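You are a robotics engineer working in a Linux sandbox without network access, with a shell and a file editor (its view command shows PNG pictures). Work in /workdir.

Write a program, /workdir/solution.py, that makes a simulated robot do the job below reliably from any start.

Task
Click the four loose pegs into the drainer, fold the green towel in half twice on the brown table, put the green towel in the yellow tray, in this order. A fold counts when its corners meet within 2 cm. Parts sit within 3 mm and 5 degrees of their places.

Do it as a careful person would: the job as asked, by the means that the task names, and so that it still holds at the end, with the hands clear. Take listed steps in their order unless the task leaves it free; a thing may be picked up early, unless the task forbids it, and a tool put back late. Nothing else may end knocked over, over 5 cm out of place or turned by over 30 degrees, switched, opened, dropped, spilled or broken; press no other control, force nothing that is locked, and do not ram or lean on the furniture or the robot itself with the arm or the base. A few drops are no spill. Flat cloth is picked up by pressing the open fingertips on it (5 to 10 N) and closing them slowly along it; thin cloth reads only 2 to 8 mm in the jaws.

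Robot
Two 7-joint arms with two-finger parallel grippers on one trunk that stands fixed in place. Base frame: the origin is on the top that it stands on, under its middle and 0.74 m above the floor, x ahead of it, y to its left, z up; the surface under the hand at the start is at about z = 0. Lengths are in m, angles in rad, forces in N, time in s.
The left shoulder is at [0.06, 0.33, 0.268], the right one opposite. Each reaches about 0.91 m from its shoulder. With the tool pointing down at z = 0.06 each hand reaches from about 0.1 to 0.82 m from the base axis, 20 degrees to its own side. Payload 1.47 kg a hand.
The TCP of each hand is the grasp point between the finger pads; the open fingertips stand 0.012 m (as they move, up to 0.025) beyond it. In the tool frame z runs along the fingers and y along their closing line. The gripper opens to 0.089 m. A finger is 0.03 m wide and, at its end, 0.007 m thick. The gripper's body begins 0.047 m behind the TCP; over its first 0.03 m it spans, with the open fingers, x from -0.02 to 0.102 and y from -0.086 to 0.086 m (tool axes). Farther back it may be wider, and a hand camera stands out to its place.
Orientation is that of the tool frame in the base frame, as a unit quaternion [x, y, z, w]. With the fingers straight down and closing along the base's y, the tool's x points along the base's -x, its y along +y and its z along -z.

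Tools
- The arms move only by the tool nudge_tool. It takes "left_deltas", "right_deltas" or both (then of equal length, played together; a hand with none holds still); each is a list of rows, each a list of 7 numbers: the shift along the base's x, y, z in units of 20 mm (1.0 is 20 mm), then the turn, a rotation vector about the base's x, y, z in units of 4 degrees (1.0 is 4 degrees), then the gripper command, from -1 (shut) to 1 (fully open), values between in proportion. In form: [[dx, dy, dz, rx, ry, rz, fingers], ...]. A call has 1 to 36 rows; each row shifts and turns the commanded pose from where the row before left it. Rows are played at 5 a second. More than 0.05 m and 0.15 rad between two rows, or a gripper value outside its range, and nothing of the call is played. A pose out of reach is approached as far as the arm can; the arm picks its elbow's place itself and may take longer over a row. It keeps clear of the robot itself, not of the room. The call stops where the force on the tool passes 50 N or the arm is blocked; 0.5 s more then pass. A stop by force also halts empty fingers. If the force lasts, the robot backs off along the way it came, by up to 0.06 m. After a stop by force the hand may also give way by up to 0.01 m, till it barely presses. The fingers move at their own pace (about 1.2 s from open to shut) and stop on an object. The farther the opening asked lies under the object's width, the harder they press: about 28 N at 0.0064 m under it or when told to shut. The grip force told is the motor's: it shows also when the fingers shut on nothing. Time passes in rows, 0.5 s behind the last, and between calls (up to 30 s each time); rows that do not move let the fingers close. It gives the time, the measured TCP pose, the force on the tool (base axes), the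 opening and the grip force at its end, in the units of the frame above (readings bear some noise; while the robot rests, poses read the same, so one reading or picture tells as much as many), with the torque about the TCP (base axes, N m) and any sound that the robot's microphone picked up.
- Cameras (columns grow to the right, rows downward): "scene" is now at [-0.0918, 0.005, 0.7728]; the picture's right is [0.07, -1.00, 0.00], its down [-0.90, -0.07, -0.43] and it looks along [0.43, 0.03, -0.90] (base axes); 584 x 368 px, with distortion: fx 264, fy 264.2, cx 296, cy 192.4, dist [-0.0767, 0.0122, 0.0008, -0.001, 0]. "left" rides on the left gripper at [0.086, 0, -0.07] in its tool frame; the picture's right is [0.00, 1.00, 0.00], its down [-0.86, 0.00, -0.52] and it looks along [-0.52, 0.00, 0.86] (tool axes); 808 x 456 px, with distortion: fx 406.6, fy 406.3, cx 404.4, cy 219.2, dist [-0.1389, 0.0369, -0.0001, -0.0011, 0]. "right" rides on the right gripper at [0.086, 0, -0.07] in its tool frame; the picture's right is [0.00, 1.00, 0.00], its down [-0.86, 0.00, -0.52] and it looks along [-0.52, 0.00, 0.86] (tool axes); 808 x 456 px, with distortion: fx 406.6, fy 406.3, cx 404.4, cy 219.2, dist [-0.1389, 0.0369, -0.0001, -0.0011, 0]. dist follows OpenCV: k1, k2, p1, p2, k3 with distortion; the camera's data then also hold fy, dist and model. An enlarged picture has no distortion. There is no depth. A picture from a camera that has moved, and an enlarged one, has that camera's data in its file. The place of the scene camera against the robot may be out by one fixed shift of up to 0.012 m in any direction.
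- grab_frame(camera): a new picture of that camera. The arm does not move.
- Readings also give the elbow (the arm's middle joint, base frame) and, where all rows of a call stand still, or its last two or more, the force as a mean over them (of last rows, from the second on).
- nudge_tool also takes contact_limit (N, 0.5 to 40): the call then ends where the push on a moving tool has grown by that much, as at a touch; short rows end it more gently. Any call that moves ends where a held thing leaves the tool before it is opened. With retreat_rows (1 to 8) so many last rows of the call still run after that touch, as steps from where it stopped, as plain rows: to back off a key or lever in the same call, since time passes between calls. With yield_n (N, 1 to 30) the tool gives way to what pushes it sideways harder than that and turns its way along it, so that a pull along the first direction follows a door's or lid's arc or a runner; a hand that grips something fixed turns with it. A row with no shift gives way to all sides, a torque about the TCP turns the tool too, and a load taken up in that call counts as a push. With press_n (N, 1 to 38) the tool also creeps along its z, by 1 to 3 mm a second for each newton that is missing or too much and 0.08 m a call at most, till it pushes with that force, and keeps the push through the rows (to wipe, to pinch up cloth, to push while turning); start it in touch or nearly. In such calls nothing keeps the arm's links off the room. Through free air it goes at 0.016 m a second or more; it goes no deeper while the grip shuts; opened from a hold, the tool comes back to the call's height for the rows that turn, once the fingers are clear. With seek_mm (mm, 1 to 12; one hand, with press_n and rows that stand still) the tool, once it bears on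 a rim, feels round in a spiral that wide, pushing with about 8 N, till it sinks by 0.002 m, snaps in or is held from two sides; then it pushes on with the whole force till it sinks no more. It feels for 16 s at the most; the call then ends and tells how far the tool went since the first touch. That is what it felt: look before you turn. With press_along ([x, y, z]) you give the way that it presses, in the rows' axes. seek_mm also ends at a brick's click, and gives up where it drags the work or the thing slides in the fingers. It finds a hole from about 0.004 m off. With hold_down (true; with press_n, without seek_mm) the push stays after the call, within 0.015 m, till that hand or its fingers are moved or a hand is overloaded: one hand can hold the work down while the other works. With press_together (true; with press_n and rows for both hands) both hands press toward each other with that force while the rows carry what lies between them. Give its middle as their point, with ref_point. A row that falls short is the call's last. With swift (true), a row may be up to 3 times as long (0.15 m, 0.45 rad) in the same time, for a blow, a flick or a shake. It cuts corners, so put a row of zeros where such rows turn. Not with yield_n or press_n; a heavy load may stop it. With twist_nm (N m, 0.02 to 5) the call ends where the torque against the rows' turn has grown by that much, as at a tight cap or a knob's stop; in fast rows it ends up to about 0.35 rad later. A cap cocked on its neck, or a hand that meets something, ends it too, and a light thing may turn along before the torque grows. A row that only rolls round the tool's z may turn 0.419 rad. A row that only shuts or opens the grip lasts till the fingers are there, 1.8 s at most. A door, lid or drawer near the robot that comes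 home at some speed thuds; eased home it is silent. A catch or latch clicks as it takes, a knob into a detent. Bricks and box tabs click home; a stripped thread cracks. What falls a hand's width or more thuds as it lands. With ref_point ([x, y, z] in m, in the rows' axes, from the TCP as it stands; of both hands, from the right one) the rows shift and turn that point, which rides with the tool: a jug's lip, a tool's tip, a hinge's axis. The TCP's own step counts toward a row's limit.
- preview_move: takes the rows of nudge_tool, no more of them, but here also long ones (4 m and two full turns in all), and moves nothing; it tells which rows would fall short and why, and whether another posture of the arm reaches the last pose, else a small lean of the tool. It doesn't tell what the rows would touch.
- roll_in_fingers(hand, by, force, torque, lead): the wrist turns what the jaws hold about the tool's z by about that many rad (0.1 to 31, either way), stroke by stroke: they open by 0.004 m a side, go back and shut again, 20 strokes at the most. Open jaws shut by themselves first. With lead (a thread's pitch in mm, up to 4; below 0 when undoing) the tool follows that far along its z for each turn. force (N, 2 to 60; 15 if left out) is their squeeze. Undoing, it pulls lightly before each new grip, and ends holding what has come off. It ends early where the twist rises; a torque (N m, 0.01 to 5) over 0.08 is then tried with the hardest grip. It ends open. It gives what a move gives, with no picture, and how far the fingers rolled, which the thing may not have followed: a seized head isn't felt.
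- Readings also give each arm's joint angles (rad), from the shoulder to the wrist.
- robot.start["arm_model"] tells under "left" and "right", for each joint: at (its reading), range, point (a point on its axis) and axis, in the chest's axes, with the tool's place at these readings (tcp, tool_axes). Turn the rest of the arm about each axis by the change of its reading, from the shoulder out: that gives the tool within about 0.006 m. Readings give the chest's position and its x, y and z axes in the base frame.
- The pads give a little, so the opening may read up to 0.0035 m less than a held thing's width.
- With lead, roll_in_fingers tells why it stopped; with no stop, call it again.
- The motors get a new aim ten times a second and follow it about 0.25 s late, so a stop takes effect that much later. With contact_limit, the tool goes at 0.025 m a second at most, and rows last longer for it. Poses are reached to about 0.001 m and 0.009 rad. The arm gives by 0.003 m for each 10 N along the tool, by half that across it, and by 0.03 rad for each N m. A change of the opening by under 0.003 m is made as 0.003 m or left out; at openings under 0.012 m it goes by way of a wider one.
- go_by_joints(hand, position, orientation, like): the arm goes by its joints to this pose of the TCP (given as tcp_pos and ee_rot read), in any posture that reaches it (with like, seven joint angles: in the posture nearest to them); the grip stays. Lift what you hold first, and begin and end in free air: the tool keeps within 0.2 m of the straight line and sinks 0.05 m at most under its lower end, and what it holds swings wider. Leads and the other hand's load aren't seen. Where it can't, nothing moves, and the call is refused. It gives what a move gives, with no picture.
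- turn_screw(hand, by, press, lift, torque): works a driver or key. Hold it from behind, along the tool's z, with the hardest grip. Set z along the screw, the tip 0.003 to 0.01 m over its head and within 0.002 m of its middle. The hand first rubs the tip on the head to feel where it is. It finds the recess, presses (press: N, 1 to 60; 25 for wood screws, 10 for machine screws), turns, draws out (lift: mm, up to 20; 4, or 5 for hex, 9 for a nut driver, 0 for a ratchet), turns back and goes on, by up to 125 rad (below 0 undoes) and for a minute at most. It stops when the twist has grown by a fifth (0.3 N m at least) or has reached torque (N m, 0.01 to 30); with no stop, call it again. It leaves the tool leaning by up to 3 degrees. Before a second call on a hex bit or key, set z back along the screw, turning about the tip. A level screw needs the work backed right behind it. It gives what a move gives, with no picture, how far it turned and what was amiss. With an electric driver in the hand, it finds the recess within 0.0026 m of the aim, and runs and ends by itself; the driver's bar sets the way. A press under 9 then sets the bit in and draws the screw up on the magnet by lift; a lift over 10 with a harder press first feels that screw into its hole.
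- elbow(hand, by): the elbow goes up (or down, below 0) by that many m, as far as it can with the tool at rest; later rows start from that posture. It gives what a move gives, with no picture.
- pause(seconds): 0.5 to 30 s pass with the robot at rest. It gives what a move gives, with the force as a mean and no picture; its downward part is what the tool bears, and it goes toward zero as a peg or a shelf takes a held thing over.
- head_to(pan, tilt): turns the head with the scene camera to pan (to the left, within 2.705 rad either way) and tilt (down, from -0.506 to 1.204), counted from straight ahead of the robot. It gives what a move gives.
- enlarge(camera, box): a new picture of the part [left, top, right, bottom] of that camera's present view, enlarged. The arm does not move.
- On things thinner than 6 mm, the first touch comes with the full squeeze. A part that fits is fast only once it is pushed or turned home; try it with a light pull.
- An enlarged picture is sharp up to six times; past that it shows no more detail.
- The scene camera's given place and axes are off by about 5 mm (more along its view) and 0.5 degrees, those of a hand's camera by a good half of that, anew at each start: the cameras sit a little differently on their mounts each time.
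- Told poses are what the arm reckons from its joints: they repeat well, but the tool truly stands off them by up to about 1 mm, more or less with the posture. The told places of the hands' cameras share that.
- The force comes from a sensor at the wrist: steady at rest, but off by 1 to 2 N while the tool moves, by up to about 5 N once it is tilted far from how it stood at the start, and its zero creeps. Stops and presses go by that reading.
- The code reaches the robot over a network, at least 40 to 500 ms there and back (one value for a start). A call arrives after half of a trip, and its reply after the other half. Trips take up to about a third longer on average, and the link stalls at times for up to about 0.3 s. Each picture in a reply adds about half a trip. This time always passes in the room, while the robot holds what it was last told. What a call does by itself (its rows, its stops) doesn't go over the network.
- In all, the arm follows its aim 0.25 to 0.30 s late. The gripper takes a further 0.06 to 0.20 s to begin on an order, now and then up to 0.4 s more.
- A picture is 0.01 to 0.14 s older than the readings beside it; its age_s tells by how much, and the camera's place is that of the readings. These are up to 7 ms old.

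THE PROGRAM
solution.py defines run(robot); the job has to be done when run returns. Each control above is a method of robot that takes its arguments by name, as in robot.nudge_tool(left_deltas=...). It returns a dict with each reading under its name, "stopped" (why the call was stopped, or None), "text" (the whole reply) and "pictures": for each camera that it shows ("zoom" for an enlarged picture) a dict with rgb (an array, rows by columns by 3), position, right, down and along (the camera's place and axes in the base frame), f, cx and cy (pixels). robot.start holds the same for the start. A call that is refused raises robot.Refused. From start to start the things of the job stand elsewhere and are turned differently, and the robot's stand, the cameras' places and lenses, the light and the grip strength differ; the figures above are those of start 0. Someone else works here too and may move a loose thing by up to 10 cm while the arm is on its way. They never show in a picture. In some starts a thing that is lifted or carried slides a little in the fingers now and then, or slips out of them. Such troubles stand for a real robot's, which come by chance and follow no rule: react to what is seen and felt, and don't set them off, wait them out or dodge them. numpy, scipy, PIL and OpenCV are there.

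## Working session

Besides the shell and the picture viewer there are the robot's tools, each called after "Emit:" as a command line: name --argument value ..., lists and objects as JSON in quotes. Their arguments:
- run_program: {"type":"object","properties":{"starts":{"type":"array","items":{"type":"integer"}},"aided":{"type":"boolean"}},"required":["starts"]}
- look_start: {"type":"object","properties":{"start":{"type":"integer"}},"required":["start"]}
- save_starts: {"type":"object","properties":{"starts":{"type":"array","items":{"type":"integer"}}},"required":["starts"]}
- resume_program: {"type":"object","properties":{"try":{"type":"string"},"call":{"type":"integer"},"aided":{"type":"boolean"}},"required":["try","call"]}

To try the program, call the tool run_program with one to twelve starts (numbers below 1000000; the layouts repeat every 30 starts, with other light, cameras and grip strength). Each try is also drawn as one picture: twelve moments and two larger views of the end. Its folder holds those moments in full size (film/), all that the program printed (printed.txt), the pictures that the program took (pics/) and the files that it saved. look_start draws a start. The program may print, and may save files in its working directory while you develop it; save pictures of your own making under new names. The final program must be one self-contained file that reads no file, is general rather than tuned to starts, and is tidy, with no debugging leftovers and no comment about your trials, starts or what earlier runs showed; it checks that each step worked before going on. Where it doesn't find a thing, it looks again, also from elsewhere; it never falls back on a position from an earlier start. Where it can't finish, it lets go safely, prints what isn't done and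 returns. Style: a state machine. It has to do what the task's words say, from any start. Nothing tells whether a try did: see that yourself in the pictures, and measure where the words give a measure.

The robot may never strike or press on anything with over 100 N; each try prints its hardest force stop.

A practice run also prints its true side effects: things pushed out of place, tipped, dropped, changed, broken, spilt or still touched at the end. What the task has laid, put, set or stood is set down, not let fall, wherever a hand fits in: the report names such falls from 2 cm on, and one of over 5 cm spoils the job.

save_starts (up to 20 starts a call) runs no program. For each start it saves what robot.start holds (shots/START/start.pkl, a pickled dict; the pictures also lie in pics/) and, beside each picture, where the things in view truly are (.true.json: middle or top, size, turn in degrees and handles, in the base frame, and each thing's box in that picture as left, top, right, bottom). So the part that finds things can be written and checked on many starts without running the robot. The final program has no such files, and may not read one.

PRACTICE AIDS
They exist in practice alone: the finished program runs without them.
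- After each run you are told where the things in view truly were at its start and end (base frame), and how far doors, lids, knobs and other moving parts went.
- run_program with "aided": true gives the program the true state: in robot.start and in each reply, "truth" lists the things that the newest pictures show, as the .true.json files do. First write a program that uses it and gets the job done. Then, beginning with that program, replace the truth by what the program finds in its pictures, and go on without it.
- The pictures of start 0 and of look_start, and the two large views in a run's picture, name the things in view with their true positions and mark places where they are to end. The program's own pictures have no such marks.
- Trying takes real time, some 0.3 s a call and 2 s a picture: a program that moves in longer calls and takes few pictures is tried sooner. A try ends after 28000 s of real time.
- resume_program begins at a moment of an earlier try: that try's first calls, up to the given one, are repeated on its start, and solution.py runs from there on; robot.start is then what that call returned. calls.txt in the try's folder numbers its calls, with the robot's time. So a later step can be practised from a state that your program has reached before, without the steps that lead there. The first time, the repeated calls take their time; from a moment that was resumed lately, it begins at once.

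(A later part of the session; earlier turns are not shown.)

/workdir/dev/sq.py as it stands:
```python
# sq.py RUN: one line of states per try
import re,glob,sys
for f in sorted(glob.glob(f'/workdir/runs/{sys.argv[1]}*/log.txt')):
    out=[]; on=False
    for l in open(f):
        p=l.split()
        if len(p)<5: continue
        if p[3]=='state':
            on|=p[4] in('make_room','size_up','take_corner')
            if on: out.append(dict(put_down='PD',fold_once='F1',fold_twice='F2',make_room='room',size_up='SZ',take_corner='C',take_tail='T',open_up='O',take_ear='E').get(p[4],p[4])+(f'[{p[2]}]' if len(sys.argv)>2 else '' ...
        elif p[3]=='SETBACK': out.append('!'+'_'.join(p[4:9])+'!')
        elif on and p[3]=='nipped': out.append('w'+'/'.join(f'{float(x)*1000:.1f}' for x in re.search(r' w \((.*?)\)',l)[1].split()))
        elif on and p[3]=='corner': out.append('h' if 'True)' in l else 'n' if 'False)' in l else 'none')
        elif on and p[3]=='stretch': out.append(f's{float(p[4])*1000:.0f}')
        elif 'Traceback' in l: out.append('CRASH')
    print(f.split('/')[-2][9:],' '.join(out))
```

```bash
cd /workdir && cat src/30_things.py | sed -n 1,80p; cat dev/x_cloth.py dev/rec.py dev/x_line.py dev/mock3.py
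```

```text
# ---------------------------------------------------------------- finding the rigid things
TABLE_SIZE = np.array([0.69, 1.29])
TRAY_SIZE, TRAY_RIM, TRAY_FLOOR = np.array([0.26, 0.20]), 0.022, 0.004
PLATE_SIZE, PLATE_TOP, RACK_SIZE = np.array([0.17, 0.115]), 0.012, np.array([0.135, 0.08])
SOCKETS = np.array([(x, y) for x in (-0.056, 0.0, 0.056) for y in (-0.0288, 0.0288)])
SOCKET_RIM, SOCKET_RADIUS = 0.0315, 0.0095
BLOCK_SIZE, BLOCK_TOP = np.array([0.09, 0.09]), 0.02
SLOTS = np.array(list(itertools.product((-0.025, 0.025), repeat=2)))
PEG_LENGTH, PEG_STUB, COLLAR_RADIUS = 0.095, 0.014, 0.009
ROOM = ((-0.15, -0.95), (0.72, 0.95))


class Box(namedtuple("Box", "centre yaw size")):
    """A rectangle on the table."""

    def place(self, local):
        return self.centre + np.asarray(local) @ np.array([direction(self.yaw), across(direction(self.yaw))])

    def local(self, xy):
        return (np.asarray(xy)[..., :2] - self.centre) @ np.array([direction(self.yaw), across(direction(self.yaw))]).T

    def outside(self, xy):
        """How far points lie outside it; below zero inside."""
        over = np.abs(self.local(xy)) - self.size / 2
        return np.linalg.norm(np.maximum(over, 0), axis=-1) + np.minimum(over.max(-1), 0)


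def placed(poses, points, tangents):
    """An outline given in a thing's own axes, at each of many poses (x, y, yaw)."""
    turns = Rotation.from_rotvec(poses[:, 2:] * UP).as_matrix().transpose(0, 2, 1)
    return points @ turns + at(poses[:, None, :2], 0.0), tangents @ turns


def box_outline(size, z, count):
    shares = np.linspace(-0.42, 0.42, count)
    ways = [(side * np.eye(2)[k], np.eye(2)[1 - k]) for k in (0, 1) for side in (-0.5, 0.5)]
    return (np.array([at((out + share * way) * size, z) for out, way in ways for share in shares]),
            np.array([at(way, 0.0) for _, way in ways for _ in shares]))


def ring_outline(radius, z, count=12):
    spokes = direction(np.arange(count) * 2 * np.pi / count)
    return at(radius * spokes, z), at(across(spokes), 0.0)


def joined(outlines):
    return tuple(np.concatenate(part, -2) for part in zip(*outlines))


def outline_score(views, outline):
    return lambda poses: np.mean([view.edge_match(*placed(poses, *outline)).mean(-1) for view in views], 0)


def blueness(view):
    red, green, blue = view.colours
    return np.clip(((blue - (red + green) / 2) / (blue + red + 25) - 0.15) / 0.2, 0, 1)


def yellowness(view):
    red, green, blue = view.colours
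    hue = (green - blue) / (np.abs(red - blue) + 5)
    return np.clip((hue - 0.6) / 0.1, 0, 1) * (hue < 1.15) * np.clip((green - blue - 45) / 30, 0, 1)


def evidence(views, measure, grid, z):
    return np.max([view.sample(measure(view), grid.level(z)) for view in views], 0)


def best_match(values, grid, pattern, yaws):
    """The pose (x, y, yaw) at which a pattern, a function of a thing's own x and y, best matches a map."""
    reach = Grid((-0.2, -0.2), (0.2, 0.2), grid.step)
    found = []
    for yaw in yaws:
        kernel = pattern(Box(reach.xy.mean((0, 1)), yaw, None).local(reach.xy)).astype(np.float32)
        scores = cv2.filter2D(values, -1, kernel / kernel[kernel > 0].sum(), borderType=cv2.BORDER_CONSTANT)
        _, score, _, cell = cv2.minMaxLoc(scores)
        found.append((score, *grid.place(cell), yaw))
    return np.array(max(found)[1:]), max(found)[0]


import time as _tm, traceback, base64; _t0=_tm.time()
RESUME=None; FORCE_REGRIP=False; P=dict(); TIME_LIMIT=640; STOP_AT=()
def _plain(v): return ('Box',tuple(v)) if isinstance(v,Box) else ('State',v.__name__) if callable(v) else v
class Dev(Job):
    def trace(self,state):
        note('state',state.__name__,int(_tm.time()-_t0))
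        d={k:_plain(v) for k,v in self.__dict__.items() if k not in('arms','head_view')}
        with open('states.pkl','ab') as f: _pk.dump(dict(call=_n[2],state=state.__name__,job=d,mount=self.arms.mount,asked=dict(self.arms.asked)),f)
        if state.__name__ in('put_down','clear_peg_hand'): self.arms.look('scene'); note_truth(self.arms)
        if state.__name__=='next_peg': P['deaf']=False
        if state.__name__ in STOP_AT: raise SystemExit
    def restore(self):
        s=_pk.loads(base64.b64decode(RESUME[min(RESUME,key=lambda t:abs(t-self.arms.reading['t']))])); _n[2]=s['call']
        self.__dict__.update({k:Box(*v[1]) if isinstance(v,tuple) and v[0]=='Box' else getattr(self,v[1]) if isinstance(v,tuple) and v[0]=='State' else v for k,v in s['job'].items()})
        self.arms.mount,self.arms.asked=s['mount'],s['asked']
        self.arms.call('pause',seconds=.5); self.head_view=self.arms.look('scene'); return getattr(self,s['state'])
DEAF=0.0
def run(robot):
    rng=np.random.default_rng(int(robot.start['pictures']['scene']['rgb'].sum()) if not RESUME else 0); P['deaf']=rng.random()<DEAF
    j=Dev(robot)
    try: j.work(j.restore() if RESUME else j.begin)
    except SystemExit: pass
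    except Exception: note(traceback.format_exc())
# development recorder: note() log + every view pickled
import pickle as _pk, os as _os
_log=open('log.txt','w'); _n=[0,0.0,0]; _el=open('elbows.txt','w')
def _fmt(x):
    if isinstance(x,(float,np.floating)): return f'{x:.4g}'
    if isinstance(x,np.ndarray): return np.array2string(x,precision=4,suppress_small=True,separator=',',max_line_width=999).replace(' ','').replace('\n','')
    if isinstance(x,(tuple,list)): return '('+' '.join(_fmt(y) for y in x)+')'
    if isinstance(x,dict): return '{'+' '.join(f'{k}:{_fmt(y)}' for k,y in x.items())+'}'
    return str(x)
def note(*a): print(f'c{_n[2]} t{_n[1]:.0f} v{_n[0]}',*map(_fmt,a),file=_log,flush=True)
_call=Arms.call
def _rec_call(self,control,**kw):
    _n[2]+=1
    r=_call(self,control,**kw); _n[1]=r.get('t',_n[1])
    if 'left_elbow' in r: print(_n[2],control,*(_fmt(np.round(np.array(r[h+k]),2)) for h in HANDS for k in('_tcp_pos','_elbow','_joint angles')),file=_el,flush=True)
    if r.get('heard') and control!='x': note('heard',r['heard'])
    if r.get('stopped') and 'as much as' not in r['stopped']: note('stopped',r['stopped'])
    if control in('grab_frame','enlarge'):
        _n[0]+=1; cam=kw['camera']; pic=dict(list(r['pictures'].values())[0]); pic['rgb']=cv2.imencode('.jpg',np.ascontiguousarray(pic['rgb']),[cv2.IMWRITE_JPEG_QUALITY,97,cv2.IMWRITE_JPEG_SAMPLING_FACTOR,cv2.IMWRITE_JPEG_SAMPLING_FACTOR_444])[1]
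        with open('views.pkl','ab') as f: _pk.dump(dict(n=_n[0],call=_n[2],cam=cam,zoom=control=='enlarge',pic=pic,mount=self.mount.get(cam),tcp={h:self.place(h) for h in HANDS},pose={h:tuple(self.pose(h)) for h in HANDS},w={h:self.opening(h) for h in HANDS},truth=r.get('truth')),f)
    return r
Arms.call=_rec_call
def own_corners(arms):
    return _last.get('own')
_last={}
_call2=Arms.call
def _truth_call(self,control,**kw):
    r=_call2(self,control,**kw)
    for t in r.get('truth') or []:
        if 'own_corners' in t and control in('grab_frame','enlarge'): _last['own']=np.array(t['own_corners']); _last['t']=t
    return r
Arms.call=_truth_call
def note_truth(arms):
    if 'own' in _last: note('  TRUTH',_last['own'],'open',_last['t'].get('lies_open'),'top',_last['t'].get('top_z'),'tcp',[arms.place(h) for h in HANDS])
def true_near(corner):
    if corner is None or 'own' not in _last: return ''
    d=np.linalg.norm(_last['own'][:,:2]-corner.tip,axis=1); return f'true#{d.argmin()} {d.min()*1000:.0f}mm z{_last["own"][d.argmin(),2]:.3f}'
import time as _tm; _t0=_tm.time()
class Exp(Dev):
    def closeup(self,hand,xy,tag):
        v=self.arms.look(hand); self.arms.enlarge(hand,v,at(xy+np.array([[.06,.06],[-.06,.06],[.06,-.06],[-.06,-.06]]),0.),2); note(tag); note_truth(self.arms)
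    def iron(self,tip,inward):
        arms=self.arms; g=Grip(.062,.05,3.)
        for hand in sorted(HANDS,key=lambda h:distance(BASE[h],tip)):
            pose=self.pinch_pose(hand,Corner(tip,inward,0),g)
            if pose and arms.reachable({hand:[*self.route(hand,pose),pose]}): break
        else: note('no iron'); return
        d=direction(inward); self.hover(hand,pose,.05); self.closeup(hand,tip+.02*d,'before')
        start=Pose(at(tip+.058*d,.05),pose.az,-np.radians(3)*d)
        arms.go(hand,start._replace(p=at(start.p,.08)),opening=.0); arms.grip({hand:0.}); arms.go(hand,start)
        arms.go(hand,start._replace(p=at(start.p,.012)),contact_limit=4,slack=.02); note('touch',arms.place(hand))
        arms.ease_fingers({hand:d},np.linspace(0,.07,20),press_n=7,press_along=[0,0,-1]); note('ironed',arms.place(hand),arms.force(hand))
        arms.go(hand,arms.shifted(hand,.02*UP),step=.01,slack=.02); self.hover(hand,pose,.05); self.closeup(hand,tip+.02*d,'after'); self.park(hand)
    def truth_box(self):
        cloth=self.overview(); note_truth(self.arms); b=cloth.box(); note('box',tuple(b)); return b
    def take_edge(self):
        self.park(*HANDS); b=self.truth_box(); own=_last['own']
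        for k,c in enumerate(own):
            l=np.sign(b.local(c)); tip=b.place(l*np.minimum(b.size,TOWEL)/2)
            if distance(tip,c[:2])>.02: note('iron',k); self.iron(tip,heading(b.place(-l)-b.centre))
        return self.fold_once
    def tidy_up(self): return None
    def carry(self): self.lying_box(); self.look_down(self.lead,_last['own'].mean(0)[:2],0.,.17)
CASE='B'; OFFSET=.008
def run(robot):
    j=Exp(robot); j.go_on(j.restore() if RESUME else j.begin)
# dry run with a drawn flat towel / strip / packet: catches plain bugs in the fold states
import sys,os,pickle,runpy,numpy as np,cv2
src=open('/workdir/dev/mock.py').read().split('runpy.run_path')[0]; sys.argv=sys.argv[:1]+['25']; exec(src)
SV=surveys()[min(surveys())] if SV is None else SV
g=runpy.run_path('/workdir/solution.py'); globals().update({k:g[k] for k in('Box','View','CAMERA_AXES','CAMERA_PLACE','TRAY_SIZE')})
W=dict(towel=Box(np.array([.30,0.]),np.pi/2+.03,np.array([.375,.277])),tray=Box(np.array([.345,.365]),np.pi/2,TRAY_SIZE))
def render(p):
    v=View(p); px=np.stack(np.meshgrid(np.arange(v.size[0]),np.arange(v.size[1])),-1); im=np.zeros(v.rgb.shape,np.uint8)+np.uint8((170,125,85))
    im[W['tray'].outside(v.on_level(px,.022))<0]=(215,195,50); xy=v.on_level(px,.002); t=W['towel']; m=t.outside(xy)<0; im[m]=(50,130,80)
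    im[m&(((t.local(xy)[...,1]+t.size[1]/2-.0025)%.068)<.010)]=(200,205,195); return dict(p,rgb=im)
class R2(Robot):
    def grab_frame(s,camera):
        p=dict(Robot.grab_frame(s,camera)['pictures'][camera])
        if camera!='scene':
            r=R.from_quat(s.r[camera+'_ee_rot']); p['position']=s.r[camera+'_tcp_pos']+r.apply(CAMERA_PLACE); p['right'],p['down'],p['along']=r.apply(CAMERA_AXES)
        return dict(pictures={camera:render(p)})
j=g['Dev'](R2()); j.table=Box(np.array([.115,0.]),0.,g['TABLE_SIZE']); j.tray=W['tray']; j.drainer=Box(np.array([.175,-.3]),0.,g['PLATE_SIZE']); j.block=Box(np.array([.38,-.35]),0.,g['BLOCK_SIZE']); j.head_view=j.arms.look('scene')
st=j.make_room; W['tray']=Box(np.array([.343,.36]),np.pi/2,TRAY_SIZE); j.tray=W['tray']
for k in range(10):
    print(st.__name__)
    if st.__name__=='draw_back': W['towel']=Box(np.array([.37,.057]),np.pi/2,np.array([.375,.141]))
    if st.__name__=='carry': W['towel']=Box(np.array([.335,.158]),np.pi/2,np.array([.185,.141]))
    if st.__name__=='check_towel': W['towel']=Box(W['tray'].centre,np.pi/2,np.array([.185,.141]))
    try: st=st()
    except g['Setback'] as e: print(e); st={'fold_twice':j.carry,'carry':j.check_towel}.get(st.__name__)
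    if st is None: break
W['towel']=Box(np.array([.30,0.]),np.pi/2+.45,np.array([.375,.277])); j.socket=j.peg_from=np.array([.2,-.3]); j.seated=.124; j.free_sockets=[1,2]; j.hand='right'
def take_middle(): return j.take_middle(j.find_towel())
for st in (j.size_up,j.take_tail,j.open_up,j.take_ear,j.put_down,take_middle,j.give_up,j.seat_peg,j.press_peg,j.clear_peg_hand,j.put_peg_back,j.next_peg):
    try: print(st.__name__,getattr(st(),'__name__',None))
    except g['Setback'] as e: print(st.__name__,e)
print(open('log.txt').read()[-3800:])
```

```bash
cd /workdir && cat dev/st4.py dev/ed.py; grep -h -E " (box|width|packet) " runs/064_*/log.txt | cut -c1-150
```

```text
import sys,re,glob,numpy as np
from sv import *
ns=load_src(); globals().update(ns)
rows=[]
def own(r):
    for t in r.get('truth') or []:
        if 'own_corners' in t: return np.array(t['own_corners'])
for run in sys.argv[1:]:
  for d in sorted(glob.glob(f'../runs/{run}_start*')):
    L=open(d+'/log.txt').read().splitlines(); R=recs(d.split('/')[-1])
    for l in L:
        m=re.search(r'v(\d+) corner (\w+) \(\[(.*?)\] (\S+) (\S+)\) \(\[(.*?)\] (\S+) (True)\) true#(\d) (\d+)mm z(\S+)',l)
        if m and int(m.group(10))<45:
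            r=R[int(m.group(1))]; tip=np.array(eval(m.group(3))); cl=cloth_near(view_of(ns,r),tip,.11)
            c=min(cl.corners(),key=lambda c:distance(c.tip,tip)); rd=cl.hem_ridge(c)
            if rd:
                o=own(r)[int(m.group(9))]; rows.append((cl.gap(rd.square.tip),'hem',d[-3:],m.group(1),(o[:2]-rd.square.tip)@direction(rd.square.inward),distance(o[:2],rd.square.tip),o[2]))
        m=re.search(r'v(\d+) end (\w+) \[(.*?)\] stripe (\S+) depth (\S+) inside (\S+)',l)
        if m and 'nan' not in l:
            r=R[int(m.group(1))]; tip=np.array(eval(m.group(3))); cl=cloth_near(view_of(ns,r),tip,.11); O=own(r)
            inward=direction(r['pose'][m.group(2)][1]); along=across(inward)*-np.sign(across(inward)[0])
            tip=tip+(cl.edge(tip,along,inward,(.03,.08))+FRINGE)*inward
            o=O[np.linalg.norm(O[:,:2]-tip,axis=1).argmin()]
            rows.append((cl.gap(tip),'far',d[-3:],m.group(1),(o[:2]-tip)@unit(along+inward),distance(o[:2],tip),o[2]))
for r in sorted(rows):
    if r[0]>.0025 or np.hypot(r[5],r[6])>.009: print('gap %4.1f'%(r[0]*1e3),*r[1:4],'in %4.0f xy %3.0f z %3.0f'%tuple(1e3*np.array(r[4:])))
print(len(rows))
def sub(f,a,b):
    f='/workdir/'+f; s=open(f).read(); assert s.count(a)==1,(f,a,s.count(a)); open(f,'w').write(s.replace(a,b))
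def between(f,a,b,new):
    f='/workdir/'+f; s=open(f).read(); assert s.count(a)==1,(f,a,s.count(a)); i=s.index(a); j=s.index(b,i) if b else len(s); open(f,'w').write(s[:i]+new+s[j:])
c386 t645 v70 box ([0.3651,0.0961] 1.598 [0.311,0.1478])
c386 t645 v70 width 0.1441
c413 t698 v79 box ([0.356,0.194] 1.571 [0.111,0.144])
c413 t698 v79 width 0.1427
c431 t724 v84 packet ([0.3682,0.4141] 1.604 [0.192,0.1448]) 0.02589 -0.02083
c318 t630 v58 box ([0.3414,0.2943] 1.595 [0.3213,0.1581])
c318 t630 v58 width 0.1471
c348 t683 v68 box ([0.3344,0.3945] 1.571 [0.117,0.1545])
c348 t683 v68 width 0.153
c366 t716 v73 packet ([0.3307,0.623] 1.571 [0.208,0.155]) 0.03081 -0.01097
c279 t533 v52 box ([0.3431,-0.0874] 1.59 [0.3137,0.1511])
c279 t533 v52 width 0.147
c309 t585 v62 box ([0.3407,0.0164] 1.584 [0.1053,0.1449])
c309 t585 v62 width 0.141
c327 t624 v67 packet ([0.3405,0.2434] 1.549 [0.1914,0.1408]) 0.02621 -0.02264
c302 t542 v56 box ([0.3658,-0.2155] 1.571 [0.318,0.1605])
c302 t542 v56 width 0.153
c332 t588 v66 box ([0.3705,-0.3113] 1.581 [0.1249,0.1667])
c332 t588 v66 width 0.1573
c350 t617 v71 packet ([0.3617,-0.5502] 1.636 [0.2108,0.1654]) 0.03032 -0.00426
c300 t557 v56 box ([0.3634,0.0248] 1.59 [0.3153,0.1498])
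c300 t557 v56 width 0.1454
c324 t602 v64 box ([0.3596,0.1207] 1.59 [0.1235,0.15])
c324 t602 v64 width 0.1484
c342 t634 v69 packet ([0.3622,0.3593] 1.548 [0.1928,0.1443]) 0.02725 -0.02033
```

```bash
cd /workdir && python dev/sq.py 064
```

```text
240 room SZ n w2.7 T !stopped_in_row_3_(left! PD room SZ n w2.7 T !the_towel's_tail_could_not! PD room SZ n w4.8 T !the_towel's_tail_could_not! PD room SZ n w3.6 T n w3.2 O s330 SZ h w0.0 h w2.4 T n w7.7 O s398 E h w2.4 O s340 SZ w2.4/2.4 F1 draw_back F2 carry check_towel towel_done tidy_up
241 room SZ h w7.2 T h w2.5 O s332 SZ h w0.0 h w2.5 h w2.9 O s350 SZ w2.5/2.5 F1 draw_back !the_towel's_end_does_not! PD room SZ h w2.9 h w2.5 O s374 SZ h w2.5 T n w2.9 O s383 E h w2.9 O s350 SZ w2.5/2.5 F1 draw_back !the_towel's_end_does_not! PD room SZ h w2.5 h w2.5 O s369 SZ h w2.5 h w2.9 O s350 SZ w2.5/2.5 F1 draw_back !the_towel's_end_does_not! PD room
244 room SZ n w2.8 T n w10.5 O s331 SZ h w2.4 h w2.4 O s348 SZ w2.4/2.4 F1 draw_back !the_towel's_end_does_not! PD room SZ h w2.4 h w0.0 h T h w2.4 O s382 E h w2.4 O s347 SZ w2.4/2.4 F1 draw_back !the_towel's_end_does_not! PD room SZ h w2.4 T h w3.8 O s373 SZ h w2.4 T none n w2.4 O s309 SZ h w2.4 T n w2.4 O s357 SZ h w2.4 h w2.4 O s402 E h w2.4 O s351
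246 room SZ n w7.3 T n w2.3 O s351 SZ h w2.9 none T n w3.1 O s321 E SZ h w2.3 T n w1.3 h w2.9 O s402 E h w2.3 O s357 SZ w2.3/2.3 F1 draw_back F2 carry check_towel towel_done tidy_up
248 room SZ n w4.1 T n w0.0 n n n w2.7 O s312 SZ h w2.4 T h w2.4 O s401 E h w2.4 O s349 SZ w2.4/2.4 F1 draw_back F2 carry check_towel towel_done tidy_up
250 room SZ n w7.2 T n h w2.4 O s351 SZ h w2.4 n w2.4 O s383 SZ h w2.4 h w2.8 O s368 SZ h w2.8 T !the_towel's_tail_could_not! PD room SZ n w2.8 T h w6.8 O s327 SZ h w2.4 none T !the_towel's_tail_could_not! PD room SZ h w7.2 T !the_towel's_tail_could_not! PD room SZ n w5.6 T !the_towel's_tail_could_not! PD room
253 room SZ n w3.0 T n w3.0 O s323 SZ h w2.3 h w2.3 O s352 SZ w2.3/2.3 F1 draw_back !the_towel's_end_does_not! PD room SZ h w2.3 h w1.9 O s378 SZ h w2.3 h w0.0 n w1.9 O s321 SZ w2.3/2.3 F1 draw_back !the_towel's_end_does_not! PD room SZ h w2.3 h w0.8 h w1.5 h w1.5 T n w3.0 O s379 SZ h w2.7 T n w2.3 O s374
255 room SZ h w3.2 T h w2.4 O s377 SZ h w2.4 T n w2.4 O s357 SZ none h w2.4 n T n w6.9 O s390 E h w2.4 O s352 SZ w2.4/2.4 F1 draw_back F2 carry check_towel !the_towel_in_the_tray! PD room SZ h w2.0 T !the_towel's_tail_could_not! PD room SZ none n n w4.1 T !the_towel's_tail_could_not! PD room
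257 room SZ n w4.4 T n w3.7 O s319 SZ n w2.8 T h w2.3 O s349 SZ h w2.3 n T n w3.7 O s380 E h w2.3 O s353 SZ w2.8/2.8 F1 draw_back !the_towel's_end_does_not! PD room SZ h w2.3 h w0.0 h w0.7 h w0.0 T h w2.1 O s320 SZ h w2.3 h w2.3 O s342
259 room SZ n w2.3 T h w2.3 O s391 E h w2.3 O s343 SZ h w2.3 n w6.5 O s404 SZ h w2.3 T n w1.9 O s377 E h w2.3 O s351 SZ w2.3/2.3 F1 draw_back F2 carry check_towel towel_done tidy_up
262 room SZ n w6.6 T n w5.1 O s292 SZ h w2.3 n w2.7 O s332 SZ h w2.3 h w2.3 O s352 SZ w2.3/2.3 F1 draw_back !the_towel's_end_does_not! PD room SZ h w2.3 h w0.0 h w0.4 n T n w2.7 O s380 E h w2.3 O s351 SZ w2.3/2.3 F1 draw_back !the_towel's_end_does_not! PD room SZ h w0.0 h w2.3 h w2.3 O s368
267 room SZ n w2.9 T !the_towel's_tail_could_not! PD room SZ n w1.9 T n w2.6 O s340 SZ n w1.9 T !the_towel's_tail_could_not! PD room SZ n w2.6 T h w0.0 h w0.6 h w3.5 O s320 SZ h w2.6 n w6.4 O s316 SZ h w2.6 h w5.1 O s317 SZ n w4.5 T !the_towel's_tail_could_not! PD room
```

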